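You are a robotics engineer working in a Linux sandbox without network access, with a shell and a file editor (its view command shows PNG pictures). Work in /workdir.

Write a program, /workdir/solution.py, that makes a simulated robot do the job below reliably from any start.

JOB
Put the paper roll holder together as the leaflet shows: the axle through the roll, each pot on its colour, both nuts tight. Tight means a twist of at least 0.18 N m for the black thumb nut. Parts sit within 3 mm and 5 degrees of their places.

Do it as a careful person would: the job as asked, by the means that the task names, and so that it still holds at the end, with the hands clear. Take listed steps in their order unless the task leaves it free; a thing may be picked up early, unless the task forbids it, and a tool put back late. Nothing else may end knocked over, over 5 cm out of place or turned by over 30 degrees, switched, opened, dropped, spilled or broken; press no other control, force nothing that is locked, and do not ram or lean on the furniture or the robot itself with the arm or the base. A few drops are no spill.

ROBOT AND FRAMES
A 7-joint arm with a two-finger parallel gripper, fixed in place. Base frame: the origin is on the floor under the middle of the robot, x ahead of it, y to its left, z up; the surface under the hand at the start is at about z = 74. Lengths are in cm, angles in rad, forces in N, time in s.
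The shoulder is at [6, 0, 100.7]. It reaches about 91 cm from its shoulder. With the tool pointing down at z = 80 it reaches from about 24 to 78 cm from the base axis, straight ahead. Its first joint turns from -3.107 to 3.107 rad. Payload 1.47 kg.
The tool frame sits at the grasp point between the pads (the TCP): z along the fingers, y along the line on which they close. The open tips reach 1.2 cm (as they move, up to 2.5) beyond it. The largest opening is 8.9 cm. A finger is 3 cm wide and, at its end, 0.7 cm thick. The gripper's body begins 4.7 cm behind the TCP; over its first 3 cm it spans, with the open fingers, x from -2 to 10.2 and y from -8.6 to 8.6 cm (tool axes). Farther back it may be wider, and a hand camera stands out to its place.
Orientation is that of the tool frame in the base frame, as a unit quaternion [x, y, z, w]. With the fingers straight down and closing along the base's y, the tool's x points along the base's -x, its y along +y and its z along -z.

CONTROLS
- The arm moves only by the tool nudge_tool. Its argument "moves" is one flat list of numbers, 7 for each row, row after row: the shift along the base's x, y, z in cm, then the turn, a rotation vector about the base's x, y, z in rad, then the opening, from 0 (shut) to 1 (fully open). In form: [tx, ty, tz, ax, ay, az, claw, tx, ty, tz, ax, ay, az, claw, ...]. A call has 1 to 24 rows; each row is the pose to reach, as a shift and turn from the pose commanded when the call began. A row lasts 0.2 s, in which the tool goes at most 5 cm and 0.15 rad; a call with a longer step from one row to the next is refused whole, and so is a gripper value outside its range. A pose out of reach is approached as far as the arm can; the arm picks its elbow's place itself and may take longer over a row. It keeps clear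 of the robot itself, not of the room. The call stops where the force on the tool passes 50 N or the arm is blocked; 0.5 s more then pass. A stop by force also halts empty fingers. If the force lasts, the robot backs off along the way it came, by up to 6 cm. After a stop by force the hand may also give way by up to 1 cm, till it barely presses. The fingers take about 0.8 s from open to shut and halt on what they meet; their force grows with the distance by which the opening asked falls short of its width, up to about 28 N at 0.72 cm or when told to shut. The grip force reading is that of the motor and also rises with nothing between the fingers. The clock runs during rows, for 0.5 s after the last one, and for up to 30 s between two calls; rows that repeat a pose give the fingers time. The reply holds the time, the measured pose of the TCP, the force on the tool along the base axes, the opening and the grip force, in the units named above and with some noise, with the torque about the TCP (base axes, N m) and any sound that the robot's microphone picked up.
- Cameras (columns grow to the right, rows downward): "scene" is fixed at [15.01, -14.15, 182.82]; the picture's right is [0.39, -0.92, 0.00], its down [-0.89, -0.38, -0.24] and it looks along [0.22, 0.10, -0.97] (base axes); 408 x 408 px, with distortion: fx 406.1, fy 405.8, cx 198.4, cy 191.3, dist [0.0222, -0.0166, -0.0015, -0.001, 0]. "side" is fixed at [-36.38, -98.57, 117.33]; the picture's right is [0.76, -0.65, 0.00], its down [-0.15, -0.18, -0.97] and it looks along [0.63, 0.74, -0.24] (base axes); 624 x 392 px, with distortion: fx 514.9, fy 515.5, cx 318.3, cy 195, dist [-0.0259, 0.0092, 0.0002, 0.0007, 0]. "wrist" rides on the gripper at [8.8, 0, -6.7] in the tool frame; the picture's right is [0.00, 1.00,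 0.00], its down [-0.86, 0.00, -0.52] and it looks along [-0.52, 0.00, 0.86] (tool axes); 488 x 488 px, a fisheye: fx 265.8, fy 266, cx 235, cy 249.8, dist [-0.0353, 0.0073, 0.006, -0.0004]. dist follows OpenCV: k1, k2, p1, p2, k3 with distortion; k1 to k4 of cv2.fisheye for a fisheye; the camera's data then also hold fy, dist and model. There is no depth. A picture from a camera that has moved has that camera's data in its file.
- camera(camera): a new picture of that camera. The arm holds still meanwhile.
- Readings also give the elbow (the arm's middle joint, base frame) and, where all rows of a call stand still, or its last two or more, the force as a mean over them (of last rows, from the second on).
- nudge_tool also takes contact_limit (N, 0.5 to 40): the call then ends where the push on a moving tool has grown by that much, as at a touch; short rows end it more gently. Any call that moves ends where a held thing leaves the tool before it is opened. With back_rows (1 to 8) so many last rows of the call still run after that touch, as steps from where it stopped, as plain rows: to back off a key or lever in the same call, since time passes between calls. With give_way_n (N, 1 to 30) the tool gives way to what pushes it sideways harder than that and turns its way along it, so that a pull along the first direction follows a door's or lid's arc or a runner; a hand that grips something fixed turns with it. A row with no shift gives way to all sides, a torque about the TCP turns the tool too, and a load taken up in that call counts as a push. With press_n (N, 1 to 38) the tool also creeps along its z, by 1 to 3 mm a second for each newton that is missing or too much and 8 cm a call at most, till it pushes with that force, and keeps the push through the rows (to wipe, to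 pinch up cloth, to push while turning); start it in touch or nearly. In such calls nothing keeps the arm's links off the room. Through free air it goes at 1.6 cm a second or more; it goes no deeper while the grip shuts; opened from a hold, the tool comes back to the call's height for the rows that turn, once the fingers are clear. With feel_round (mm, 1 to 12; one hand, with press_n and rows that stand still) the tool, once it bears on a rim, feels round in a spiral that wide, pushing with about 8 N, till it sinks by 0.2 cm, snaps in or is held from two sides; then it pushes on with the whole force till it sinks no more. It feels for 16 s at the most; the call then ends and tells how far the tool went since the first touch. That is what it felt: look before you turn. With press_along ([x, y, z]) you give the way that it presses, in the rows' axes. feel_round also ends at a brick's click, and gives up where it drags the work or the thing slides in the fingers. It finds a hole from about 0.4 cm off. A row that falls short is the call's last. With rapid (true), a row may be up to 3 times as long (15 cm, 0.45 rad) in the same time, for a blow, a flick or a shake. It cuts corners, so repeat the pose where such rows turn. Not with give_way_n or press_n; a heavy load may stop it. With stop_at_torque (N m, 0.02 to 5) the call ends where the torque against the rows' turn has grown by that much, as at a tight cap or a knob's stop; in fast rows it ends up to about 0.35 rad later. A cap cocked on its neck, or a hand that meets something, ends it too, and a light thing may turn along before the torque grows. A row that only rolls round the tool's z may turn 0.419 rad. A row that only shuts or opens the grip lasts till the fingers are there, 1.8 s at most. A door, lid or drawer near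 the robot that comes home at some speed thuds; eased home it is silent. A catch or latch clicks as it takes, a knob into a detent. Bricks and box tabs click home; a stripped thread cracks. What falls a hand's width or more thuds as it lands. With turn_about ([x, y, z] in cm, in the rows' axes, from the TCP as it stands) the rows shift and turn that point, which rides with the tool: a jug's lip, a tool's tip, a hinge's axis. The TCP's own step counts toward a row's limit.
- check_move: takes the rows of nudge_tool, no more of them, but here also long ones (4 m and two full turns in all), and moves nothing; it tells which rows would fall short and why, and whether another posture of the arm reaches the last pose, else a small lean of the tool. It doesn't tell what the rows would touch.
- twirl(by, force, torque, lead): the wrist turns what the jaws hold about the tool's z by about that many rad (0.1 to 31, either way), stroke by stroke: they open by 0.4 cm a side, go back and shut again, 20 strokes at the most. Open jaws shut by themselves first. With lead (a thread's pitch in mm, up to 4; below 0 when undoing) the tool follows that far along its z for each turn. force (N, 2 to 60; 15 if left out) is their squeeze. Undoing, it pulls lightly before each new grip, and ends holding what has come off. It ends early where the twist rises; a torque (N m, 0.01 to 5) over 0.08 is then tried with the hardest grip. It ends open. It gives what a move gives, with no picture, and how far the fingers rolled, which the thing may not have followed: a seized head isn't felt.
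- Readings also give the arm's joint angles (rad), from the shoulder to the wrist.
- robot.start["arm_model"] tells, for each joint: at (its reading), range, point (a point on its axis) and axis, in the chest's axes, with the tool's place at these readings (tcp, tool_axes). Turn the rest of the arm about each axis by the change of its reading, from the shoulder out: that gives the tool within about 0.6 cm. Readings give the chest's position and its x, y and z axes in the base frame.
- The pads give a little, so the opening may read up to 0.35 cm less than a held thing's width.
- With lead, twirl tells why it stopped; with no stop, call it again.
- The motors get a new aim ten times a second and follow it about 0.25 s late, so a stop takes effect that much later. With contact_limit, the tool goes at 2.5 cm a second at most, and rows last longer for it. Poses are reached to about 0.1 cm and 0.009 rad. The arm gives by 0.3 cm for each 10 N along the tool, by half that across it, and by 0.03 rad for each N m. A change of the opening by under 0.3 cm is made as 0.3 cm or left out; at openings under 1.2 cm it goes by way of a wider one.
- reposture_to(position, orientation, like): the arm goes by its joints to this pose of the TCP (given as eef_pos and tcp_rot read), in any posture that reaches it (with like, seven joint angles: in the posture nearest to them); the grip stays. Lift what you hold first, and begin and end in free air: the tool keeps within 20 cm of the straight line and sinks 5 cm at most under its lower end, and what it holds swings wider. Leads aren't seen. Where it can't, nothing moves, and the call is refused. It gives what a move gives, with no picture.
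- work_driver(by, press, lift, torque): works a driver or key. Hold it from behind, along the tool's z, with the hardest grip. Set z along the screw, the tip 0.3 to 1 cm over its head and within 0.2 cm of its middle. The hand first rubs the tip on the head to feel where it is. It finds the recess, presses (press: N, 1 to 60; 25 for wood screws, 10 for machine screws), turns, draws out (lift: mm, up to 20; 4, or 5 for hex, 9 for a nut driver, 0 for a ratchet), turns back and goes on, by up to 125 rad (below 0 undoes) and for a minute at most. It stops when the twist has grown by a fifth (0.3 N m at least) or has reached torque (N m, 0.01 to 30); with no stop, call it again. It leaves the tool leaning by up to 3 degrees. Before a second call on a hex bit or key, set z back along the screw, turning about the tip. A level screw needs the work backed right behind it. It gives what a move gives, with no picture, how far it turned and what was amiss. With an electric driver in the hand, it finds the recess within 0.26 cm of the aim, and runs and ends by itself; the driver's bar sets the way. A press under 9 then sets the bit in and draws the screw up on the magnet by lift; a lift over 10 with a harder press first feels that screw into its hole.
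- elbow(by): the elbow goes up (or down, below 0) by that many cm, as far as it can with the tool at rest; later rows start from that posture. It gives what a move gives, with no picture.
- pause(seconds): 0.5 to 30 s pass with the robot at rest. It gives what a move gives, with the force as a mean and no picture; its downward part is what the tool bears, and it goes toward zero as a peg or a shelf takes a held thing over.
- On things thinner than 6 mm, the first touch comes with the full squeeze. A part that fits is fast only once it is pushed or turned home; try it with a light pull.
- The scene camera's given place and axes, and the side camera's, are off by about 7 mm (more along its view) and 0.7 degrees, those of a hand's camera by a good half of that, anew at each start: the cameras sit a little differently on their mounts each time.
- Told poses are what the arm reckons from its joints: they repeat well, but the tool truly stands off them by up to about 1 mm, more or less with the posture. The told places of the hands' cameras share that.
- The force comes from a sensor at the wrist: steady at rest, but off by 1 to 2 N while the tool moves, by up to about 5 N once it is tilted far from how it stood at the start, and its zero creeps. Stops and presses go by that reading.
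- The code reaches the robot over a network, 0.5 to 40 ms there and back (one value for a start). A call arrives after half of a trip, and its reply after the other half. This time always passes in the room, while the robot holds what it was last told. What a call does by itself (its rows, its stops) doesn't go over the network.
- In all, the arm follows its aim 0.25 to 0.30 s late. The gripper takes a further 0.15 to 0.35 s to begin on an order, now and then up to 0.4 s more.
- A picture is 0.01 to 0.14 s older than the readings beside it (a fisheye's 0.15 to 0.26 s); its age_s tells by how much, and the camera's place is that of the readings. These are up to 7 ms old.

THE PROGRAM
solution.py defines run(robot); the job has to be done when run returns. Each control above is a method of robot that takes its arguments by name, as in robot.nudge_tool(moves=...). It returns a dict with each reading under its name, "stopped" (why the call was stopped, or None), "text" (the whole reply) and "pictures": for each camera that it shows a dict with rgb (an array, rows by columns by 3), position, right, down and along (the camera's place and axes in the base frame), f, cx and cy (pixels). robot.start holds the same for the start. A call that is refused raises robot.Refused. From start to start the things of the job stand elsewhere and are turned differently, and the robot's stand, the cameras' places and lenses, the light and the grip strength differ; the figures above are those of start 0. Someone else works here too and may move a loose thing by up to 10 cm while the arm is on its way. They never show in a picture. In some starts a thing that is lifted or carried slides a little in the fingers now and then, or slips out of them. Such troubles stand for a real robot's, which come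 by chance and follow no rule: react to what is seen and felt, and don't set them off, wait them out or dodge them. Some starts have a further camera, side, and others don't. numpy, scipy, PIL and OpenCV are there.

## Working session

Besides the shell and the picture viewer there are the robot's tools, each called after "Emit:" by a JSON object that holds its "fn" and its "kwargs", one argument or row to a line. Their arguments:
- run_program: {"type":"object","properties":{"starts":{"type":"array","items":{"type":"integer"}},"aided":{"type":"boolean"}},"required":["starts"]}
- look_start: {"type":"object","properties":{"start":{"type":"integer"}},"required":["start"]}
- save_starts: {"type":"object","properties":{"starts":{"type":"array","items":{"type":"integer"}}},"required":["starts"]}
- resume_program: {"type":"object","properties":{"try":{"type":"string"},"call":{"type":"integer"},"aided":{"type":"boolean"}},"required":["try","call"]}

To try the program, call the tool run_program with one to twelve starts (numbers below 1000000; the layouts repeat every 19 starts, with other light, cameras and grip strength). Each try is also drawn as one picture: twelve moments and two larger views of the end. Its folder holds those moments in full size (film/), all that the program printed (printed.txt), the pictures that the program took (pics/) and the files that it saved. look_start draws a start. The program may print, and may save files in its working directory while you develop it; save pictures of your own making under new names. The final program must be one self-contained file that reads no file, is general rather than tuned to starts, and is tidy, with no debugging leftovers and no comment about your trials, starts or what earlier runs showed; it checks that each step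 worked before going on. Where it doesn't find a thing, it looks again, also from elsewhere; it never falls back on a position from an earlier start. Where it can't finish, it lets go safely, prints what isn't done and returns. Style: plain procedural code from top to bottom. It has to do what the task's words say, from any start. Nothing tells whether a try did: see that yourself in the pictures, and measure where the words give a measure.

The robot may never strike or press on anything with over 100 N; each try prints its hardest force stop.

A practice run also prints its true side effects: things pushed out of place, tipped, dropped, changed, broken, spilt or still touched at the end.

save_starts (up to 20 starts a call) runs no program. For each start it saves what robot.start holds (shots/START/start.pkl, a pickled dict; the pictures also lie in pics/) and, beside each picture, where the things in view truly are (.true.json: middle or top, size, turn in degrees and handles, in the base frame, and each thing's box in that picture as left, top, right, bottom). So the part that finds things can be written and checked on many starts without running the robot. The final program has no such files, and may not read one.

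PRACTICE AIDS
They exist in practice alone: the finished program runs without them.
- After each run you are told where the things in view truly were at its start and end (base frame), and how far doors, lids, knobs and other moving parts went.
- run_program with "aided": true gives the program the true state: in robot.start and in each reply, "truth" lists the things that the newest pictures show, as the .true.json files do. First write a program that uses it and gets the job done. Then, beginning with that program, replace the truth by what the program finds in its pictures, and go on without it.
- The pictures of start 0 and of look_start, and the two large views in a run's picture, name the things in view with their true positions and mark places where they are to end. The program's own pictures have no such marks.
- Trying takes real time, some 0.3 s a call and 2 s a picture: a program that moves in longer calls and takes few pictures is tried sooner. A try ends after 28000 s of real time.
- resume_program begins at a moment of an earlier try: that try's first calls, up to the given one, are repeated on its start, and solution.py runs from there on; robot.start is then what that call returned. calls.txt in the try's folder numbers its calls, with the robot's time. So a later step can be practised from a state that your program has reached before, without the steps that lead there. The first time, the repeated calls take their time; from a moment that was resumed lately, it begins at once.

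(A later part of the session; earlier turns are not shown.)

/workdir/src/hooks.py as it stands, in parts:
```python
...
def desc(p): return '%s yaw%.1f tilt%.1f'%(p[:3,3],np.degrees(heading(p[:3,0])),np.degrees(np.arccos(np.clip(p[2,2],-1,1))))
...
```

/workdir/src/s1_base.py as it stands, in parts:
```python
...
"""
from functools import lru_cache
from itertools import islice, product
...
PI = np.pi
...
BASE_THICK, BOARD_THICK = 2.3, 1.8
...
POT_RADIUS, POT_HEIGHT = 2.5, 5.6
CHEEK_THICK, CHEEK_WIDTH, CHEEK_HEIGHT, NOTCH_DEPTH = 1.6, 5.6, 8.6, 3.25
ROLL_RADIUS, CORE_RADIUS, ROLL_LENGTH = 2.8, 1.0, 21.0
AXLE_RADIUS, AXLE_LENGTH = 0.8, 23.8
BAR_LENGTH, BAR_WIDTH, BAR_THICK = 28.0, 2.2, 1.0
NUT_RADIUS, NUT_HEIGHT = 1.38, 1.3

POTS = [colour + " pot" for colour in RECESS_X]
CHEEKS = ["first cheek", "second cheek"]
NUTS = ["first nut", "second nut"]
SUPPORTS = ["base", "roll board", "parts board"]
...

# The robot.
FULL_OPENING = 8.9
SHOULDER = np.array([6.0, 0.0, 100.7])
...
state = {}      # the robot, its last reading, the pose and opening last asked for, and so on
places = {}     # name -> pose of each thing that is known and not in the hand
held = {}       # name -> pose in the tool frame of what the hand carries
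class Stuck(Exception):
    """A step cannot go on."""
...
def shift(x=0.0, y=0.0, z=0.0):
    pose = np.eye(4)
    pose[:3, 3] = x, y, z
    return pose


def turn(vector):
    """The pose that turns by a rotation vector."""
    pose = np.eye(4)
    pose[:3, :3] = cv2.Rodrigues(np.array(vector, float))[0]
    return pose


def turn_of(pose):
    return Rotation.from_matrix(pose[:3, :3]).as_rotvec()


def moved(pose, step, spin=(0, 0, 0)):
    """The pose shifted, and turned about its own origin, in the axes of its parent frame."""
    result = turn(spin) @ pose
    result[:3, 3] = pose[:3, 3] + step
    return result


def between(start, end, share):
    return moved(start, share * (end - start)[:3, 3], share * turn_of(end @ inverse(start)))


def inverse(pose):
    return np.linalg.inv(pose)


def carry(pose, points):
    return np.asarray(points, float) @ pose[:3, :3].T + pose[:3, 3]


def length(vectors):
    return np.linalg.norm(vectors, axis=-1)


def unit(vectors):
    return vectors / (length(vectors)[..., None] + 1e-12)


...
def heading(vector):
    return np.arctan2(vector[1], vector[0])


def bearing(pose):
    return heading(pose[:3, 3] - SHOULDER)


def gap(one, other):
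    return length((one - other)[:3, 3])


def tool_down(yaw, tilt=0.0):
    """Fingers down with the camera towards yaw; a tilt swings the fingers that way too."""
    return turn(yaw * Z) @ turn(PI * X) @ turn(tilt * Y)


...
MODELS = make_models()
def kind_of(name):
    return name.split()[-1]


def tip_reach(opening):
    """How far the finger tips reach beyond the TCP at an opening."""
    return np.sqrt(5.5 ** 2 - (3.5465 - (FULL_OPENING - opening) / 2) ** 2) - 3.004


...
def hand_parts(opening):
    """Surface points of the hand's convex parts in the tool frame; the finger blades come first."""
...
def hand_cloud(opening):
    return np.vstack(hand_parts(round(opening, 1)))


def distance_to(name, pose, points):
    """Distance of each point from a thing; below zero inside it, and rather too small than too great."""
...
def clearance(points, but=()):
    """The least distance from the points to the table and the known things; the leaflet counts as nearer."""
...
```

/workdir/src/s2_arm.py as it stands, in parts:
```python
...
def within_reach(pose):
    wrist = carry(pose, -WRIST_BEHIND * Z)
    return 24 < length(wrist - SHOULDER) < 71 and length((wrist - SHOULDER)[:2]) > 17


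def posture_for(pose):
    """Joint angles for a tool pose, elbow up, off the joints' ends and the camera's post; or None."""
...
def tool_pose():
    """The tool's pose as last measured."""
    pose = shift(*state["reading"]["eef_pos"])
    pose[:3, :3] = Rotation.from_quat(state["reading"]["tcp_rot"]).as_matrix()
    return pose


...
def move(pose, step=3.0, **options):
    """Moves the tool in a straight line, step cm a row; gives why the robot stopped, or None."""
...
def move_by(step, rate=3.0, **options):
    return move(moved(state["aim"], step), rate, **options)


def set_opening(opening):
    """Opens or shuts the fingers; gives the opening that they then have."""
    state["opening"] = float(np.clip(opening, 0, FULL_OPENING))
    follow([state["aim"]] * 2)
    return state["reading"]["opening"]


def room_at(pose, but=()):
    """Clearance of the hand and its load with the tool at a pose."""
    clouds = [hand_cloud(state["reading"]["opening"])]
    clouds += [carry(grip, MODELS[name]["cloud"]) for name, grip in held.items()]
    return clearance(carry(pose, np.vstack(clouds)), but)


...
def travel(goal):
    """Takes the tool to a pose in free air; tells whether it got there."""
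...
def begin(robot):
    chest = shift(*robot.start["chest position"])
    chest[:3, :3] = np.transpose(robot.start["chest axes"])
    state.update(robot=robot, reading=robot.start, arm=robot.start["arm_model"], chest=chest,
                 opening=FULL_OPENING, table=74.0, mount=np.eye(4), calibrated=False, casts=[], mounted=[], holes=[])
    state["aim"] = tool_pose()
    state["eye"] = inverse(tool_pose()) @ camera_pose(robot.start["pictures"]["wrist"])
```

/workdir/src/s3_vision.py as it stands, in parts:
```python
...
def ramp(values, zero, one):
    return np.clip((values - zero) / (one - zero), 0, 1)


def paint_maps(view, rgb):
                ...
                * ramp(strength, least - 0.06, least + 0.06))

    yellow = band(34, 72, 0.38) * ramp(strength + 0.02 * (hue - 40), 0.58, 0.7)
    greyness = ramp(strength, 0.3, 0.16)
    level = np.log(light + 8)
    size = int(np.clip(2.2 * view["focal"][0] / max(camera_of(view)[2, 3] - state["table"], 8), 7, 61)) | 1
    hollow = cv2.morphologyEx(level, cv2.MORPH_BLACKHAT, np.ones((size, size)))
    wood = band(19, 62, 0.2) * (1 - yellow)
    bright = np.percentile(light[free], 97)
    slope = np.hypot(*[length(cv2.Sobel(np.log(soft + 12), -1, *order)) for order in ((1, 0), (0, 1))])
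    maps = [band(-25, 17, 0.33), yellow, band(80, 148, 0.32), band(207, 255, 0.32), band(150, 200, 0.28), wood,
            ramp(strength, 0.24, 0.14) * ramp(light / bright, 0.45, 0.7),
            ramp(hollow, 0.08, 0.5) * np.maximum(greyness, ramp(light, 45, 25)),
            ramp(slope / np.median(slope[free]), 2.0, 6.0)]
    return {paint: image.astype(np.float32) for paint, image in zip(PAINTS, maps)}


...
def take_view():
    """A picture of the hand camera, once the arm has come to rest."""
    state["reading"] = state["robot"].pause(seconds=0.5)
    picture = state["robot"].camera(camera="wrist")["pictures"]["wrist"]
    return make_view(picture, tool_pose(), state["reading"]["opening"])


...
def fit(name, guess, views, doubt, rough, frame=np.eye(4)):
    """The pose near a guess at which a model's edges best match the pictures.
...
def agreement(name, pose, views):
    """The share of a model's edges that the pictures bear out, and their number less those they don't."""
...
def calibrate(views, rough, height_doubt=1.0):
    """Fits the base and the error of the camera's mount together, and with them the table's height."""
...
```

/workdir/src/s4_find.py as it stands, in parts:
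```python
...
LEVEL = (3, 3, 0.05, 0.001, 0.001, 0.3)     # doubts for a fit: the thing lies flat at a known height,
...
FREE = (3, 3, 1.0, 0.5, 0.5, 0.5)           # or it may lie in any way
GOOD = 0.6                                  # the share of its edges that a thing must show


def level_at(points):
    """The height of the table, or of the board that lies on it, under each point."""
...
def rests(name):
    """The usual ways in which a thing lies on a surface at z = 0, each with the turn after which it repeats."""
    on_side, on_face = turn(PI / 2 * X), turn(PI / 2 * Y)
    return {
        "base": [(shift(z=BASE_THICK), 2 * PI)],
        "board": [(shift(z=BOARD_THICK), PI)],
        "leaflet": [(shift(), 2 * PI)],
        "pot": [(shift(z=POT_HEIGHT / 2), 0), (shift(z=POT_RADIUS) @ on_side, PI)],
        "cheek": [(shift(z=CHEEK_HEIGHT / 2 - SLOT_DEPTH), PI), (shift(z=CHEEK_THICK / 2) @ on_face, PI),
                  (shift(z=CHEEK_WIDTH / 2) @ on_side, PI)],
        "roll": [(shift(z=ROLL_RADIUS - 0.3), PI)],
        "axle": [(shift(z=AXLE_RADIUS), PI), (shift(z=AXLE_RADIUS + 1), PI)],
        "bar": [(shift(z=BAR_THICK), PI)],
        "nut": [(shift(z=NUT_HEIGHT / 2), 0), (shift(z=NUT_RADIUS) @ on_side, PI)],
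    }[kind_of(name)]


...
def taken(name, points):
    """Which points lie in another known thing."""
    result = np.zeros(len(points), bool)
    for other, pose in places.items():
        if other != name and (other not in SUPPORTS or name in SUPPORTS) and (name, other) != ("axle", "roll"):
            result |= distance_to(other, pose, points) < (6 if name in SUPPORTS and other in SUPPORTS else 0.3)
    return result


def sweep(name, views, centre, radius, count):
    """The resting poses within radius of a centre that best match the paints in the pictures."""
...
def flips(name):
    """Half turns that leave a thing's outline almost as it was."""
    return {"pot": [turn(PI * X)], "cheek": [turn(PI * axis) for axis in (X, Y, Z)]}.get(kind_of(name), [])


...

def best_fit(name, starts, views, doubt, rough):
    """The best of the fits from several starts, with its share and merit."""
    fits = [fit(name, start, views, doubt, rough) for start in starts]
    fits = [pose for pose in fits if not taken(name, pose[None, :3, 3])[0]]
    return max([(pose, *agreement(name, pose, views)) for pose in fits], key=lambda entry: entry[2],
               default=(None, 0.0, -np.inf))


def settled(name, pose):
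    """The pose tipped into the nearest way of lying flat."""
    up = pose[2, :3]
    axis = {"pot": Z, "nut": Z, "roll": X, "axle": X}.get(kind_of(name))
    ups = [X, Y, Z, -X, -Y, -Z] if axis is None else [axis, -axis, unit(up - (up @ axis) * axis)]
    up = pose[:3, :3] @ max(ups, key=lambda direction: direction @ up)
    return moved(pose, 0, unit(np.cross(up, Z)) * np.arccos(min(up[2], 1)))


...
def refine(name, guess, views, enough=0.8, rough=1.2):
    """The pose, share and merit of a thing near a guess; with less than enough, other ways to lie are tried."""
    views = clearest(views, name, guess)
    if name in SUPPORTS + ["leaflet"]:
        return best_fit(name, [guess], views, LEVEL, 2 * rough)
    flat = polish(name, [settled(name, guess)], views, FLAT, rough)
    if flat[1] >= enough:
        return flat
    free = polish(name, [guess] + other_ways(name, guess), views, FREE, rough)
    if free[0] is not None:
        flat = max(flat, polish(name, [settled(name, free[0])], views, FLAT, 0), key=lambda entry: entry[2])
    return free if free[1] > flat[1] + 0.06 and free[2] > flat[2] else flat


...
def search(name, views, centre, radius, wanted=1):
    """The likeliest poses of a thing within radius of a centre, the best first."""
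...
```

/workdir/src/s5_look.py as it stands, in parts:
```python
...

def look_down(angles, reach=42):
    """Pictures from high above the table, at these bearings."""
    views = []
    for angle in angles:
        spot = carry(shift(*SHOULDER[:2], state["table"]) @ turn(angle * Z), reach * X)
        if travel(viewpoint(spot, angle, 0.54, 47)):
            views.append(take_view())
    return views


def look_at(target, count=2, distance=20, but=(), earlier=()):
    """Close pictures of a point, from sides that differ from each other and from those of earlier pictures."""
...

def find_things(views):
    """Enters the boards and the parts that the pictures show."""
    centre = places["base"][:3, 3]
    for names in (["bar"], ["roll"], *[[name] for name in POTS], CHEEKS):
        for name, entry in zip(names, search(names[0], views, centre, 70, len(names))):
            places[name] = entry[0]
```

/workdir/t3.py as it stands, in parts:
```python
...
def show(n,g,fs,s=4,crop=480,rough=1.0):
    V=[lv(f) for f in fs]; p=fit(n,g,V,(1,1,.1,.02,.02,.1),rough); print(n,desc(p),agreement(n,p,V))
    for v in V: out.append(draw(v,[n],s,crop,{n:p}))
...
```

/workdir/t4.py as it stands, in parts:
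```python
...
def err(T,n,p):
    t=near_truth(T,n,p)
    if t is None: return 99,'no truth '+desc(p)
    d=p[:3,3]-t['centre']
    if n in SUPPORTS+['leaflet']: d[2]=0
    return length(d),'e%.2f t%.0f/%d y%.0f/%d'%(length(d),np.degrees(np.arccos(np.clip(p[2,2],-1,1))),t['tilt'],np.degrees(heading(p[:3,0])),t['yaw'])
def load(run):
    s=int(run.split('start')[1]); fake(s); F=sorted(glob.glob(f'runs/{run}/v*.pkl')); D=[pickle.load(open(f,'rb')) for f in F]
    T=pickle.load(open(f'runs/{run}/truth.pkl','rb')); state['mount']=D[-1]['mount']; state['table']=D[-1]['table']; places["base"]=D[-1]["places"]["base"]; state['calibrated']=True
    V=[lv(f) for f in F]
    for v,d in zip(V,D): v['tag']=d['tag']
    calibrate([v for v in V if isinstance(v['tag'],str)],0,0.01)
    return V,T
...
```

View /workdir/v/a.png

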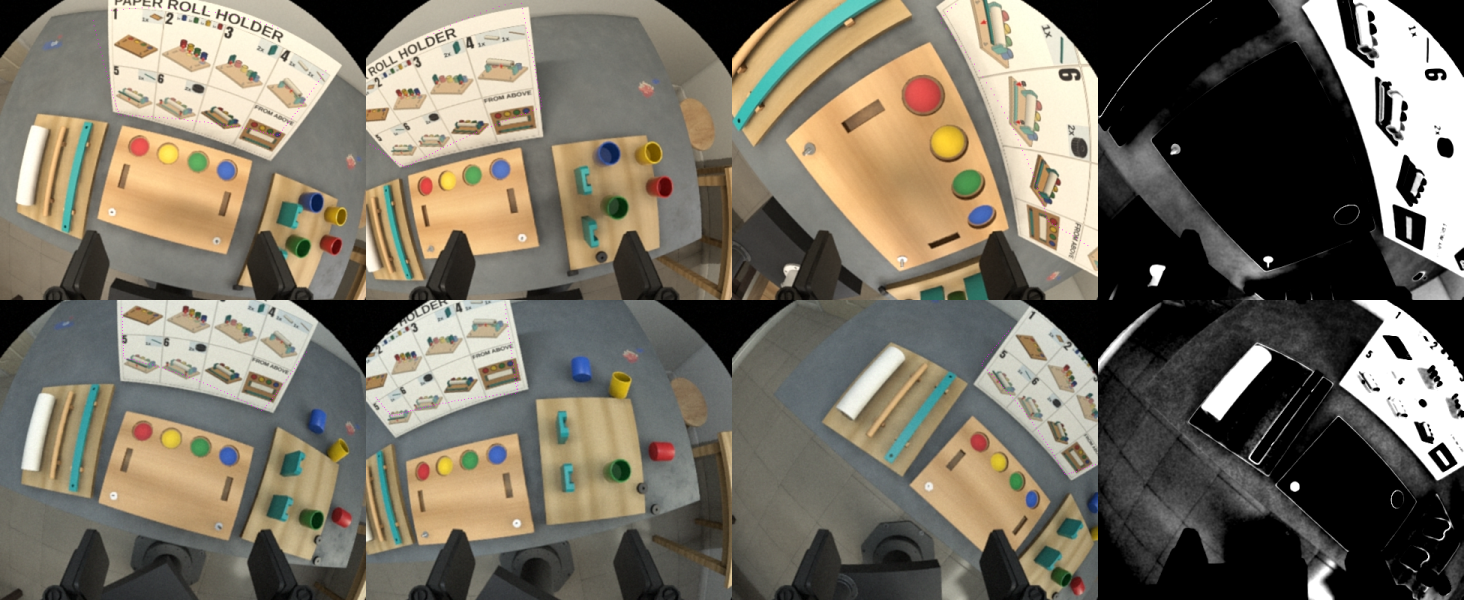

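```bash
cd /workdir; python3 - <<'E'
p='src/s3_vision.py'; s=open(p).read()
s=s.replace('''    bright = np.percentile(light[free], 97)
''','''    white = ramp(strength, 0.24, 0.14) * ramp(light / np.percentile(light[free], 97), 0.5, 0.75)
    white = cv2.morphologyEx(cv2.erode(white, np.ones((3, 3))), cv2.MORPH_CLOSE, np.ones((2 * size + 1,) * 2))
''')
s=s.replace('''            ramp(strength, 0.24, 0.14) * ramp(light / bright, 0.45, 0.7),
            ramp(hollow''','''            white, ramp(hollow''')
open(p,'w').write(s)
p='src/s4_find.py'; s=open(p).read()
s=s.replace('''        return best_fit(name, [guess], views, LEVEL, 2 * rough)
''','''        starts = [guess @ shift(*aside) for aside in ((0, 0), (-3, 0), (3, 0), (0, -3), (0, 3))]
        return best_fit(name, starts, views, LEVEL, 2 * rough)
''')
open(p,'w').write(s)
E
cat > t9.py <<'E'
from t4 import *
for s in sys.argv[1:]:
    V,T=load('013_start'+s); V=[v for v in V if isinstance(v['tag'],str)]
    for VV in (V[:6],V[2:5]):
      R=sweep('leaflet',VV,places['base'][:3,3],45,3); r=refine('leaflet',R[0],VV); print(s,desc(R[0]),'->',r[0] is not None and desc(r[0]),'%.2f'%r[1],[t['centre'] for t in T if 'leaflet' in t['name']])
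    R=search('roll',V,places['base'][:3,3],70); print('   roll',err(T,'roll',R[0]))
E
python3 t9.py 21 22 24 25 27 30 31 33 36 37
```

```text
21 [56.71 64.67 73.96] yaw43.7 tilt0.0 -> [55.38 65.27 73.96] yaw44.3 tilt0.0 0.82 [[55.2, 65.1, 87.3]]
21 [55.33 66.12 73.96] yaw43.7 tilt0.0 -> [55.39 65.28 73.97] yaw44.3 tilt0.0 0.81 [[55.2, 65.1, 87.3]]
   roll (np.float64(0.11393409820646164), 'e0.11 t0/0 y46/46')
22 [73.26  9.42 73.97] yaw-2.0 tilt0.0 -> [70.42 10.21 74.02] yaw-2.5 tilt0.0 0.58 [[70.2, 10.1, 87.3]]
22 [73.77 11.25 73.97] yaw-10.8 tilt0.0 -> [70.9  10.77 73.97] yaw-4.6 tilt0.0 0.38 [[70.2, 10.1, 87.3]]
   roll (np.float64(0.1640042449140464), 'e0.16 t0/0 y1/1')
24 [76.25  6.25 73.9 ] yaw0.0 tilt0.0 -> [74.5   4.91 73.97] yaw0.1 tilt0.0 0.62 [[74.4, 6.1, 87.3]]
24 [76.25  6.25 73.9 ] yaw0.0 tilt0.0 -> [74.53  6.14 73.96] yaw0.2 tilt0.0 0.71 [[74.4, 6.1, 87.3]]
   roll (np.float64(0.4904448605538814), 'e0.49 t4/0 y8/8')
25 [76.35 -0.73 73.93] yaw-2.0 tilt0.0 -> [75.1  -1.32 73.94] yaw1.6 tilt0.0 0.61 [[75.0, -1.2, 87.3]]
25 [76.35 -0.73 73.93] yaw-2.0 tilt0.0 -> [75.09 -1.2  73.95] yaw1.7 tilt0.0 0.70 [[75.0, -1.2, 87.3]]
   roll (np.float64(0.09041302679973769), 'e0.09 t0/0 y-4/-4')
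27 [76.49 13.14 73.92] yaw-2.0 tilt0.0 -> [75.18 13.03 73.95] yaw-2.7 tilt0.0 0.74 [[74.9, 12.9, 87.3]]
27 [76.49 13.14 73.92] yaw-2.0 tilt0.0 -> [75.21 13.03 73.95] yaw-2.7 tilt0.0 0.73 [[74.9, 12.9, 87.3]]
   roll (np.float64(0.20271172480946326), 'e0.20 t0/0 y7/7')
30 [52.79 62.32 73.93] yaw43.7 tilt0.0 -> [52.08 61.52 73.93] yaw47.1 tilt0.0 0.77 []
30 [52.79 62.32 73.93] yaw43.7 tilt0.0 -> [52.08 61.52 73.93] yaw47.1 tilt0.0 0.77 []
   roll (np.float64(0.07835088250420064), 'e0.08 t0/0 y50/50')
31 [50.54 72.1  73.94] yaw43.7 tilt0.0 -> [50.28 70.87 73.95] yaw46.5 tilt0.0 0.80 []
31 [51.71 71.05 73.94] yaw52.4 tilt0.0 -> [50.29 70.86 73.95] yaw46.5 tilt0.0 0.80 []
   roll (np.float64(0.13490659347439252), 'e0.13 t0/0 y52/52')
33 [76.79  2.34 73.93] yaw0.0 tilt0.0 -> [75.23  1.94 73.95] yaw0.2 tilt0.0 0.70 [[75.0, 1.9, 87.3]]
33 [76.79  2.34 73.93] yaw0.0 tilt0.0 -> [75.23  1.94 73.95] yaw0.2 tilt0.0 0.70 [[75.0, 1.9, 87.3]]
   roll (np.float64(0.16669689923451994), 'e0.17 t0/0 y-7/-7')
36 [55.17 65.35 73.9 ] yaw43.7 tilt0.0 -> [55.03 65.48 73.9 ] yaw45.0 tilt0.0 0.80 []
36 [55.17 65.35 73.9 ] yaw43.7 tilt0.0 -> [55.03 65.48 73.9 ] yaw45.0 tilt0.0 0.80 []
   roll (np.float64(0.1375089408583141), 'e0.14 t0/0 y50/51')
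37 [53.24 61.56 73.9 ] yaw43.7 tilt0.0 -> [52.89 60.71 73.9 ] yaw44.9 tilt0.0 0.73 [[52.8, 60.3, 87.3]]
37 [53.24 61.56 73.9 ] yaw43.7 tilt0.0 -> [52.94 60.69 73.91] yaw44.9 tilt0.0 0.78 [[52.8, 60.3, 87.3]]
   roll (np.float64(0.27290985091380027), 'e0.27 t0/0 y41/41')
```

```bash
cd /workdir; grep -h -A1 '^twirl' runs/012_start13/log.txt runs/011_start13/log.txt | cut -c1-900 | grep -v '^--' | sed 's/joint angles.*//' | tail -8; cat runs/012_start13/printed.txt | cut -c1-220 | tail -22; cat src/m5.py | head -50
```

```text
twirl {'by': 1.5, 'lead': 1.0, 'torque': 0.4}
   time: 295.9 | eef_pos: [31.95, -9.3, 80.63] | tcp_rot: [0.329, 0.944, -0.01, -0.011] | contact_force: [-0.3, -0.3, 0.1] | mean force: [-0.26, -0.28, 0.03] | moment: [0.05, -0.03, 0.0] | opening: 4.17 | gripper_force: 0.1 | 
twirl {'by': 1.5, 'lead': 1.0, 'torque': 0.5}
   time: 319.9 | eef_pos: [31.92, -9.28, 80.67] | tcp_rot: [0.038, 0.999, -0.003, -0.016] | contact_force: [-0.3, -0.2, 0.0] | mean force: [-0.41, -0.22, 0.07] | moment: [0.03, -0.04, 0.01] | opening: 4.17 | gripper_force: 0.2 | 
twirl {'by': 1.5, 'lead': 1.0, 'torque': 0.7}
   time: 334.1 | eef_pos: [31.85, -9.21, 80.66] | tcp_rot: [0.255, 0.967, -0.006, -0.015] | contact_force: [-0.4, -0.1, 0.1] | mean force: [-0.28, -0.2, 0.08] | moment: [0.01, -0.05, 0.0] | opening: 4.08 | gripper_force: 0.1 | 
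twirl {'by': 1.5, 'lead': 1.0, 'torque': 1.0}
   time: 354.6 | eef_pos: [31.84, -9.16, 80.68] | tcp_rot: [-0.038, 0.999, 0.0, -0.015] | contact_force: [-0.3, 0.0, 0.1] | mean force: [-0.4, 0.0, 0.04] | moment: [0.01, -0.05, 0.0] | opening: 4.17 | gripper_force: 0.1 | 
{'name': 'black thumb nut', 'centre': [32.0, -9.4, 78.1], 'size': [2.8, 2.8, 1.3], 'yaw': -180.0, 'tilt': 0, 'foot_top_z': [77.4, 78.7]}
0.1 0.328 1.471 ers rolled: 1.065|strokes: 3|stopped: the twist at the wrist rose to the torque asked for ([32.0, -9.4, 78.0], -7.0)
0.15 1.471 1.562 ers rolled: 0.017|strokes: 2|stopped: the twist at the wrist rose to the torque asked for ([32.0, -9.4, 78.0], -13.0)
0.2 1.562 1.606 ers rolled: 0.017|strokes: 2|stopped: the twist at the wrist rose to the torque asked for ([31.9, -9.3, 78.0], -17.0)
0.25 1.606 1.689 ers rolled: 0.017|strokes: 2|stopped: the twist at the wrist rose to the torque asked for ([31.9, -9.3, 78.0], -22.0)
0.3 1.689 1.738 ers rolled: 0.035|strokes: 2|stopped: the twist at the wrist rose to the torque asked for ([31.9, -9.3, 78.0], -25.0)
0.3 1.738 1.834 ers rolled: 0.017|strokes: 2|stopped: the twist at the wrist rose to the torque asked for ([31.9, -9.3, 78.0], -27.0)
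0.4 1.834 3.061 ers rolled: 1.501|strokes: 3 ([31.9, -9.3, 78.0], -28.0)
0.5 3.061 2.56 ers rolled: 1.501|strokes: 2 ([31.8, -9.3, 78.0], -29.0)
0.7 2.56 2.991 ers rolled: 1.501|strokes: 2 ([31.8, -9.3, 78.0], -30.0)
1.0 2.991 2.473 ers rolled: 1.501|strokes: 2 ([31.8, -9.2, 78.0], -31.0)
def tt(key): return [(t['centre'],t['yaw']) for t in state['robot'].camera(camera='wrist')['truth'] if key in t['name']][0]
def roll(a,rate,**kw):
    n=int(abs(a)/rate+.999); s=state['aim']; return follow([s@turn(a*(i+1)/n*Z) for i in range(n)],**kw)

def run(robot):
    begin(robot); state['opening']=4.2
    print([t for t in robot.camera(camera='wrist')['truth'] if 'nut' in t['name']][0])
    roll(-5.0,0.4); set_opening(0); roll(2.0,0.4)
    for q in (0.1,0.15,0.2,0.25,0.3,0.3,0.4,0.5,0.7,1.0):
        j=state['reading']['joint angles'][6]
        command('twirl',None,by=1.5,lead=1.0,torque=q); r=state['reading']; state['opening']=4.2
        print(q,j,r['joint angles'][6],r['text'].split('chest axes')[1][58:200].replace('\n','|'),tt('nut'))
```

```bash
cd /workdir; python3 - <<'E'
p='src/s1_base.py'; s=open(p).read()
s=s.replace('''def tip_reach(opening):''','''def round_axis(name):
    return {"pot": Z, "nut": Z, "roll": X, "axle": X}.get(kind_of(name))


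@lru_cache(maxsize=None)
def symmetries(name):
    """The turns that leave a thing as it was; those about a round thing's axis come in steps."""
    halves = [0 * X] + {"nut": [X], "roll": [Z], "axle": [Z], "bar": [X, Y, Z]}.get(kind_of(name), [])
    spins = [0 * X] if round_axis(name) is None else [step * PI / 12 * round_axis(name) for step in range(24)]
    return np.array([turn(PI * half) @ turn(spin) for half in halves for spin in spins])


def tip_reach(opening):''')
s=s.replace('''NUT_RADIUS, NUT_HEIGHT = 1.38, 1.3
''','''NUT_RADIUS, NUT_HEIGHT, NUT_PITCH, NUT_TRAVEL = 1.38, 1.3, 0.1, 0.6
''')
open(p,'w').write(s)

p='src/s4_find.py'; s=open(p).read()
s=s.replace('''GOOD = 0.6                                  # the share of its edges that a thing must show
''','''GOOD = 0.48                                 # the share of its edges that a thing must show
''')
s=s.replace('''        if other != name and (other not in SUPPORTS or name in SUPPORTS) and (name, other) != ("axle", "roll"):
            result |= distance_to(other, pose, points) < (6 if name in SUPPORTS and other in SUPPORTS else 0.3)
''','''        if other != name and (other in SUPPORTS) == (name in SUPPORTS) and {name, other} != {"axle", "roll"}:
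            result |= distance_to(other, pose, points) < (6 if name in SUPPORTS else 0.3)
''')
s=s.replace('''        "roll": [(shift(z=ROLL_RADIUS - 0.3), PI)],
        "axle": [(shift(z=AXLE_RADIUS), PI), (shift(z=AXLE_RADIUS + 1), PI)],
        "bar": [(shift(z=BAR_THICK), PI)],''','''        "roll": [(shift(z=ROLL_RADIUS - 0.6), PI), (shift(z=ROLL_RADIUS), PI)],
        "axle": [(shift(z=AXLE_RADIUS + 1), PI), (shift(z=AXLE_RADIUS), PI)],
        "bar": [(shift(z=BAR_THICK / 2 + 0.8), PI), (shift(z=BAR_THICK / 2), PI)],''')
s=s.replace('''    up = pose[2, :3]
    axis = {"pot": Z, "nut": Z, "roll": X, "axle": X}.get(kind_of(name))
''','''    up, axis = pose[2, :3], round_axis(name)
''')
s=s.replace('''def best_fit(name, starts, views, doubt, rough):
    """The best of the fits from several starts, with its share and merit."""
    fits = [fit(name, start, views, doubt, rough) for start in starts]''','''def best_fit(name, starts, views, doubt, rough, frame=np.eye(4)):
    """The best of the fits from several starts, with its share and merit."""
    fits = [fit(name, start, views, doubt, rough, frame) for start in starts]''')
open(p,'w').write(s)

p='src/s5_look.py'; s=open(p).read()
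s=s[:s.index('def find_things')]
s=s.replace('def look_down(angles, reach=42):','def look_down(angles, reach=50):')
s+='''def set_place(name, pose):
    """Enters where a thing is, a round one with its y axis level; what is mounted on the base goes with that."""
    axis = round_axis(name)
    if axis is not None:
        pose = pose @ turn(np.arctan2(-pose[2, 1], pose[2, :3] @ np.cross(axis, Y)) * axis)
    if name == "base":
        places.update({part: pose @ inverse(places[name]) @ places[part] for part in state["mounted"]})
    places[name] = pose


def recheck(name, views):
    """Measures a thing's place on its level again; tells whether it shows about where it was thought to be."""
    doubt = (0.3, 0.3, 0.003, 0.001, 0.001, 0.015)
    pose, share, _ = max([best_fit(name, [places[name]], views, doubt, rough) for rough in (0, 1.0)],
                         key=lambda entry: entry[2])
    if share > GOOD - 0.08:
        set_place(name, pose)
    return share > GOOD - 0.08


def at_rest_height(name, pose, views):
    """A thing's pose with its height put right, if it is nearly that of one of its rests."""
    for rest, _ in rests(name):
        rise = level_at(pose[None, :3, 3])[0] + rest[2, 3] - pose[2, 3]
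        if abs(rise) < 0.2 and abs(pose - settled(name, pose)).max() < 0.01:
            return fit(name, moved(pose, rise * Z), views, (1, 1, 0.003, 0.001, 0.001, 0.1), 0)
    return pose


def measure(name, guess):
    """Takes close pictures round a guess and enters the poses of the thing and its neighbours, if it is there."""
    spot = guess[:3, 3]
    views = look_at(spot, 2, max(20, 10 + 1.2 * MODELS[name]["radius"]), [name])
    if not views:
        return False
    for other in list(places):
        near = distance_to(other, places[other], spot[None])[0] < 8
        if near and other not in [name, "leaflet"] + state["mounted"]:
            recheck(other, views)
    best = refine(name, guess, views)
    if best[1] < 0.7:
        best = max([best] + [refine(name, start, views) for start in sweep(name, views, spot, 3, 1)],
                   key=lambda entry: entry[2])
    if best[1] > GOOD:
        set_place(name, at_rest_height(name, best[0], views))
    return best[1] > GOOD


def locate(name):
    """Measures where a thing lies; if it is not where it was, looks for it nearby and then all over the table."""
    if name in places and measure(name, places[name]):
        return
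    spots = [places[other][:3, 3] for other in [name] + SUPPORTS[::-1] if other in places]
    if name not in SUPPORTS:
        places.pop(name, None)
    for spot in spots:
        views = look_at(spot, 3, 32)
        if views and any(measure(name, guess) for guess in search(name, views, spot, 32)[:2]):
            return
    views = look_down(bearing(places["base"]) + np.linspace(-1.05, 1.05, 7), 58)
    if not (views and any(measure(name, guess) for guess in search(name, views, places["base"][:3, 3], 80)[:3])):
        raise Stuck("the %s is not to be seen" % name)


def find_base():
    """Finds the base from high above; gives the pictures of the table round it."""
    start = bearing(state["aim"])
    for aside in (0, -0.9, 0.9, -1.8, 1.8):
        views = look_down([start + aside], 45)
        for guess in sweep("base", views, SHOULDER, 85, 1) if views else []:
            places["base"] = guess
            side = 1 if start + aside < bearing(guess) else -1
            views += look_down(bearing(guess) + side * np.linspace(-0.72, 0.72, 5))
            calibrate(views, 3)
            if agreement("base", places["base"], views)[0] > 0.6:
                return views
            places.clear()
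            state.update(mount=np.eye(4), table=TABLE)
    raise Stuck("the base is not to be seen")


def touch_base():
    """The height of the base's top, felt with the shut finger tips."""
    spot = places["base"][:3, 3]
    pose = shift(*spot) @ shift(z=tip_reach(0)) @ tool_down(bearing(places["base"]) + PI / 2)
    set_opening(0)
    height = spot[2]
    if travel(moved(pose, 4 * Z)):
        if not move(moved(pose, 0.7 * Z), 0.6, contact_limit=4) and move(moved(pose, -0.7 * Z), 0.08, contact_limit=3):
            state["reading"] = state["robot"].pause(seconds=0.5)
            height = tool_pose()[2, 3] - tip_reach(0)
        move_by(6 * Z)
    set_opening(FULL_OPENING)
    return height


def enter(names, views, radius):
    """Searches the pictures for things of one sort and enters those that show."""
    for name, pose in zip(names, search(names[0], views, places["base"][:3, 3], radius, len(names))):
        set_place(name, pose)


def survey():
    """Finds the base, sets the camera right by it, and enters roughly where all else is."""
    views = find_base()
    enter(["leaflet"], views, 45)
    if "leaflet" not in places:
        enter(["leaflet"], views + look_down(bearing(places["base"]) + np.array([-0.25, 0.25]), 64), 55)
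    close = look_at(places["base"][:3, 3], 3, 28)
    calibrate(views + close, 1)
    places["base"][2, 3] = touch_base()
    calibrate(views + close, 0, 0.01)
    state["calibrated"] = True
    for name in ("bar", "roll"):
        enter([name], views, 70)
        if name not in places:
            locate(name)
    middle = shift(*between(places["bar"], places["roll"], 0.5)[:2, 3], state["table"])
    for name in ("roll board", "axle"):
        guess = middle @ turn(heading(places["bar"][:3, 0]) * Z) @ rests(name)[0][0]
        pose = refine(name, moved(guess, BOARD_THICK * Z * (name == "axle")), views, 0)[0]
        if pose is not None:
            set_place(name, pose)
    enter(["parts board"], views, 70)
    if "parts board" in places:
        views = views[1:] + look_at(places["parts board"][:3, 3], 3, 32)
        recheck("parts board", views)
    for names in [[name] for name in POTS] + [CHEEKS, NUTS]:
        enter(names, views, 70)
    state["holes"] = [places[name] for name in CHEEKS if name in places]
'''
open(p,'w').write(s)
p='src/s2_arm.py'; s=open(p).read()
s=s.replace('table=74.0','table=TABLE'); open(p,'w').write(s)
p='src/s1_base.py'; s=open(p).read()
s=s.replace('''# The robot.
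''','''# The robot, and the table's height until it has been measured.
TABLE = 74.0
'''); open(p,'w').write(s)
E
cat > src/s6_handle.py <<'E'


# ---------------------------------------------------------------- taking hold and putting down
# A grip is a thing's pose in the tool frame. A goal is a thing's pose together with the
# step that leads from there back to where its straight way in begins.

PLAY = 0.5          # the gap between an open finger and the thing
STAND_OFF = 6.0     # how far back the hand begins and ends its way to a grip
MOST_LEAN = 1.1


@lru_cache(maxsize=None)
def grips(name):
    """The ways to hold a thing, the plainest first: grip, width between the pads, cost."""
    every, few = sorted(range(-11, 13), key=abs), (0, 1, -1, 2, -2)
    corners = [(x, 1.95) for x in (0.6, -0.6, 1.1, -1.1)]
    # Cost, width, quarter turns about the thing's z, pitches in 15 degree steps, and the point
    # of the thing that is gripped with its x and z between the pads.
    rows = {
        "pot": [(0, 2 * POT_RADIUS, (0,), every, 0.8 * Z, [(0, 0.3), (0, 1.1)])],
        "cheek": [(0, CHEEK_THICK, (1, 3), every, 1.0 * Z, [(0, 0), (0, 1.4)]),
                  (0.8, CHEEK_WIDTH, (0, 2), every, 2.0 * Z, [(0, 0.5), (0, 1.85)] + corners)],
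        "roll": [(0, 2 * ROLL_RADIUS, (0,), few, 1.5 * X, [(0, 0.6), (0, 1.4)])],
        "axle": [(0, 2 * AXLE_RADIUS, (0,), (2,), -2.6 * X, [(0, 1.6)]),
                 (2, 2 * AXLE_RADIUS, (0,), (0, 1), -2.6 * X, [(0, 1.2), (0, 2.0), (0.8, 2.1)])],
        "bar": [(0, BAR_WIDTH, (0,), few, 2 * X, [(0, 1.5), (0, 2.15)])],
        "nut": [(0, 2 * NUT_RADIUS, (0,), every[:13], 0 * Z, [(0, 2.1), (0, 1.6)] + corners)],
    }[kind_of(name)]
    result = []
    for cost, width, quarters, pitches, point, spots in rows:
        for quarter, pitch, (rank, (x, z)) in product(quarters, pitches, enumerate(spots)):
            grip = shift(x, 0, z) @ inverse(shift(*point) @ tool_down(quarter * PI / 2, pitch * PI / 12))
            if distance_to(name, grip, hand_cloud(width + 2 * PLAY)).min() > 0.35:
                result.append((grip, width, cost + 0.04 * abs(pitch) + 0.25 * rank))
    return result


def holds(name, goals, grip, facing=None):
    """The tool poses that give a grip on a thing at any of the goals, and a rough cost of each."""
    poses = np.array([pose for pose, _ in goals])
    tools = (poses[:, None] @ symmetries(name) @ inverse(grip)).reshape(-1, 4, 4)
    lean, roll = np.arccos(np.clip(-tools[:, 2, 2], -1, 1)), abs(tools[:, 2, 1])
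    costs = lean + 2 * roll - 0.1 * (tools[:, :2, 0] * unit(tools[:, :2, 3] - SHOULDER[:2])).sum(axis=1) + 0.1
    if facing is not None:
        costs += 1.5 * length(tools[:, :3, 0] - facing)
    return tools, np.where((lean < MOST_LEAN) & (roll < 0.55), costs, np.inf)


def strain(name, tool, width, lead):
    """What it costs that the hand has little room at a tool pose and on its ways; infinite if it has none."""
    ends = [tool, tool @ shift(z=-STAND_OFF), moved(tool, lead)]
    hand = hand_cloud(width + 2 * PLAY)
    if not all(within_reach(pose) for pose in ends):
        return np.inf
    if clearance(carry(tool, np.vstack([hand, hand_parts(round(width, 1))[0]])), [name]) < 0.15:
        return np.inf
    way = [tool @ shift(z=-0.8), tool @ shift(z=-3), moved(tool, lead / 2)] + ends[1:]
    room = clearance(np.vstack([carry(pose, hand) for pose in way]), [name])
    if room < 0.2 or any(posture_for(pose) is None for pose in ends):
        return np.inf
    return 2.5 * max(0.0, 0.7 - room)


def best_hold(name, goals, grip, width, limit=np.inf, facing=None):
    """The cheapest tool pose below a limit for a grip at any of the goals: cost, pose and the goal's index."""
    tools, costs = holds(name, goals, grip, facing)
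    best = (limit, None, None)
    for index in costs.argsort():
        if costs[index] >= best[0]:
            break
        which = index // len(symmetries(name))
        cost = costs[index] + strain(name, tools[index], width, goals[which][1])
        if cost < best[0] - 1e-6:
            best = (cost, tools[index], which)
    return best


def plan(name, pose, goals, choices):
    """The best grip that suits both a thing's pose and one of the goals: grip, width, tool pose, goal's index."""
    start = [(pose, 5 * Z)]
    least = [[holds(name, ends, grip)[1].min() for ends in (start, goals)] for grip, _, _ in choices]
    best, bound = None, np.inf
    for (grip, width, cost), (take, put) in sorted(zip(choices, least), key=lambda pair: pair[0][2] + sum(pair[1])):
        if cost + take + put >= bound:
            break
        take, tool, _ = best_hold(name, start, grip, width, bound - cost - put)
        if tool is not None:
            put, end, which = best_hold(name, goals, grip, width, bound - cost - take)
            if end is not None:
                best, bound = (grip, width, tool, which), cost + take + put
    return best


def goals_on(anchor, goals):
    """Goals that are given in another thing's frame, in the robot's frame."""
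    return [(places[anchor] @ pose, places[anchor][:3, :3] @ lead) for pose, lead in goals]


def load():
    """The name of the thing between the fingers."""
    return next(iter(held))


def holding():
    return bool(held) and state["reading"]["opening"] > 0.6 * state["width"]


def regauge(view):
    """Measures how the load sits in the fingers, and enters that if it has slid."""
    name, tool = load(), view["tool"]
    pose = tool @ held[name]
    best = best_fit(name, [pose], [view], (0.1, 0.02, 0.1, 0.003, 0.02, 0.003), 0, tool)
    if best[1] < 0.75:
        starts = [tool @ moved(inverse(tool) @ moved(pose, -fall * Z), 0, spin * Y)
                  for fall in (0, 0.4, 0.9, 1.5, 2.2, 3.0) for spin in (0, -0.12, 0.12, -0.3, 0.3)]
        slid = best_fit(name, starts, [view], (1, 0.02, 1, 0.003, 0.3, 0.003), 0.3, tool)
        best = slid if slid[1] > best[1] + 0.12 else best
    if best[1] > GOOD:
        corners = MODELS[name]["corners"]
        if length(carry(best[0], corners) - carry(pose, corners)).max() > 0.3:
            change = inverse(tool) @ best[0] @ inverse(held[name])
            held.update({part: change @ grip for part, grip in held.items()})


def pick(name, grip, width, tool):
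    """Takes a thing, after a last look at it, and lifts it clear."""
    set_opening(width + 2 * PLAY)
    if not travel(tool @ shift(z=-STAND_OFF)):
        raise Stuck("there is no way to the %s" % name)
    before = places[name]
    pose, share, _ = best_fit(name, [before], [take_view()], (0.1, 0.1, 0.003, 0.001, 0.001, 0.003), 0)
    if share < 0.3 or gap(pose, before) > 0.35:
        raise Stuck("the %s has moved" % name)
    tool = pose @ inverse(before) @ tool
    if move(tool @ shift(z=-4)) or move(tool, 0.5, contact_limit=6):
        raise Stuck("the hand met something on its way to the %s" % name)
    if not -0.7 < set_opening(0) - width < 0.35:
        set_opening(width + 2 * PLAY)
        raise Stuck("the fingers missed the %s" % name)
    state["width"] = width
    for part in [name] + ["axle"] * (name == "roll"):
        held[part] = grip @ grip_turn(name, tool, grip) @ inverse(before) @ places.pop(part)
    if move_by(2 * Z, 0.7) or move_by(2 * Z) or not holding():
        raise Stuck("the %s did not come up" % name)
    regauge(take_view())


def grip_turn(name, tool, grip):
    return np.eye(4)


def bring(anchor, goals, facing=None):
    """Carries the load to where its way in begins and looks there; gives the tool's pose at the goal."""
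    for visit in range(4):
        ends = goals_on(anchor, goals)
        _, tool, which = best_hold(load(), ends, held[load()], state["width"], facing=facing)
        if tool is None:
            break
        hover = moved(tool, ends[which][1])
        near = gap(hover, state["aim"]) < 1.2 and length(turn_of(hover @ inverse(state["aim"]))) < 0.06
        arrived = not move(hover, 1.0) if near else travel(hover)
        if not (arrived and holding()):
            break
        if near and visit:
            return tool
        view = take_view()
        regauge(view)
        if not recheck(anchor, [view]) and anchor in ("base", "roll"):
            locate(anchor)
        goals, facing = [goals[which]], tool[:3, 0]
    raise Stuck("the %s did not get to its place" % load())


def lower(tool, depth):
    """Lowers the load until it bears; gives how much too high it then is."""
    if not move(moved(tool, (depth + 0.5) * Z), 0.5, contact_limit=5):
        move(moved(tool, -0.3 * Z), 0.2, contact_limit=5)
    if not holding():
        raise Stuck("the %s slipped out" % load())
    return tool_pose()[2, 3] - tool[2, 3]


def release():
    """Lets the load go where it is and draws the hand back."""
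    for name in list(held):
        set_place(name, state["aim"] @ held.pop(name))
    set_opening(state["width"] + 2 * PLAY)
    move(state["aim"] @ shift(z=-STAND_OFF), 1.5)


def free_spots(name):
    """Two flat places with room for a thing, as an anchor and a pose on it; near the robot if possible."""
    spots = [("base", shift(x, -3)) for x in (0, -4, 4)]
    spots += [("parts board", shift(x, y)) for x in (-9, -3, 3, 9) for y in (-7, 0, 7) if "parts board" in places]
    rated = []
    for anchor, spot in spots:
        pose = places[anchor] @ spot @ shift(z=1.5)
        rooms = [distance_to(other, places[other], pose[None, :3, 3])[0]
                 for other in places if other not in SUPPORTS + [name]]
        room = min(rooms + [gap(pose, hole) - 1 for hole in state["holes"]], default=20) - MODELS[name]["radius"]
        if room > 1 or kind_of(name) in ("roll", "axle", "bar"):
            rated.append((min(room, 7) - 0.15 * abs(length((pose[:3, 3] - SHOULDER)[:2]) - 45), anchor, spot))
    return [entry[1:] for entry in sorted(rated, key=lambda entry: -entry[0])[:2]]


def stops(name, spot):
    """Goals at which a thing can be left on a flat spot; a nut that is let go a little tipped falls flat."""
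    if name in NUTS:
        ways = [turn(tip * X) for tip in (0, PI / 12, PI / 6)]
    else:
        ways = [rest @ flip for rest, _ in rests(name) for flip in [np.eye(4)] + flips(name)]
        ways = [way for way in ways if way[2, 2] > -0.5]
    result = []
    for way, yaw in product(ways, np.arange(12) * PI / 6):
        pose = turn(yaw * Z) @ way
        height = 0.05 - carry(pose, MODELS[name]["corners"])[:, 2].min() + 0.3 * (name in NUTS)
        result.append((spot @ moved(pose, height * Z), 3 * Z))
    return result


def put_down(anchor, goals):
    lower(bring(anchor, goals), 0.3)
    release()


def rearrange(name, goals, choices):
    """Lays a thing down elsewhere in such a way that it can be taken to one of its goals from there."""
    for anchor, spot in free_spots(name):
        ends = stops(name, spot)
        for _ in range(14):
            way = plan(name, places[name], goals_on(anchor, ends), grips(name))
            if way is None:
                break
            end = ends.pop(way[3])
            if name in NUTS or plan(name, places[anchor] @ end[0], goals, choices):
                pick(name, *way[:3])
                return put_down(anchor, stops(name, spot) if name in NUTS else [end])
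    raise Stuck("there is no room to take hold of the %s" % name)


def free_hand():
    """After a mishap: puts the load down, or notes where it fell, and draws the hand back."""
    if holding():
        for anchor, spot in free_spots(load()):
            with suppress(Stuck):
                return put_down(anchor, stops(load(), spot))
    if holding():
        move_by(-30 * Z, 0.5, contact_limit=4)
        return release()
    for name in list(held):
        pose = state["aim"] @ held.pop(name)
        pose[2, 3] = level_at(pose[None, :3, 3])[0] + rests(name)[-1][0][2, 3]
        set_place(name, pose)
        set_opening(state["width"] + 2 * PLAY)
    if room_at(state["aim"]) < 2:
        move(state["aim"] @ shift(z=-STAND_OFF), 1.5)
E
python3 - <<'E'
p='/workdir/src/s6_handle.py'; s=open(p).read()
s=s.replace('''    state["width"] = width
    for part in [name] + ["axle"] * (name == "roll"):
        held[part] = grip @ grip_turn(name, tool, grip) @ inverse(before) @ places.pop(part)
''','''    state["width"], held[name] = width, grip
    del places[name]
    if name == "roll":
        held["axle"] = inverse(tool) @ pose @ inverse(before) @ places.pop("axle")
''')
s=s.replace('''def grip_turn(name, tool, grip):
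    return np.eye(4)


''','')
open(p,'w').write(s)
E
sed -i 's/^from functools import lru_cache/from contextlib import suppress\nfrom functools import lru_cache/' src/s1_base.py
```

```text
(no output)
```

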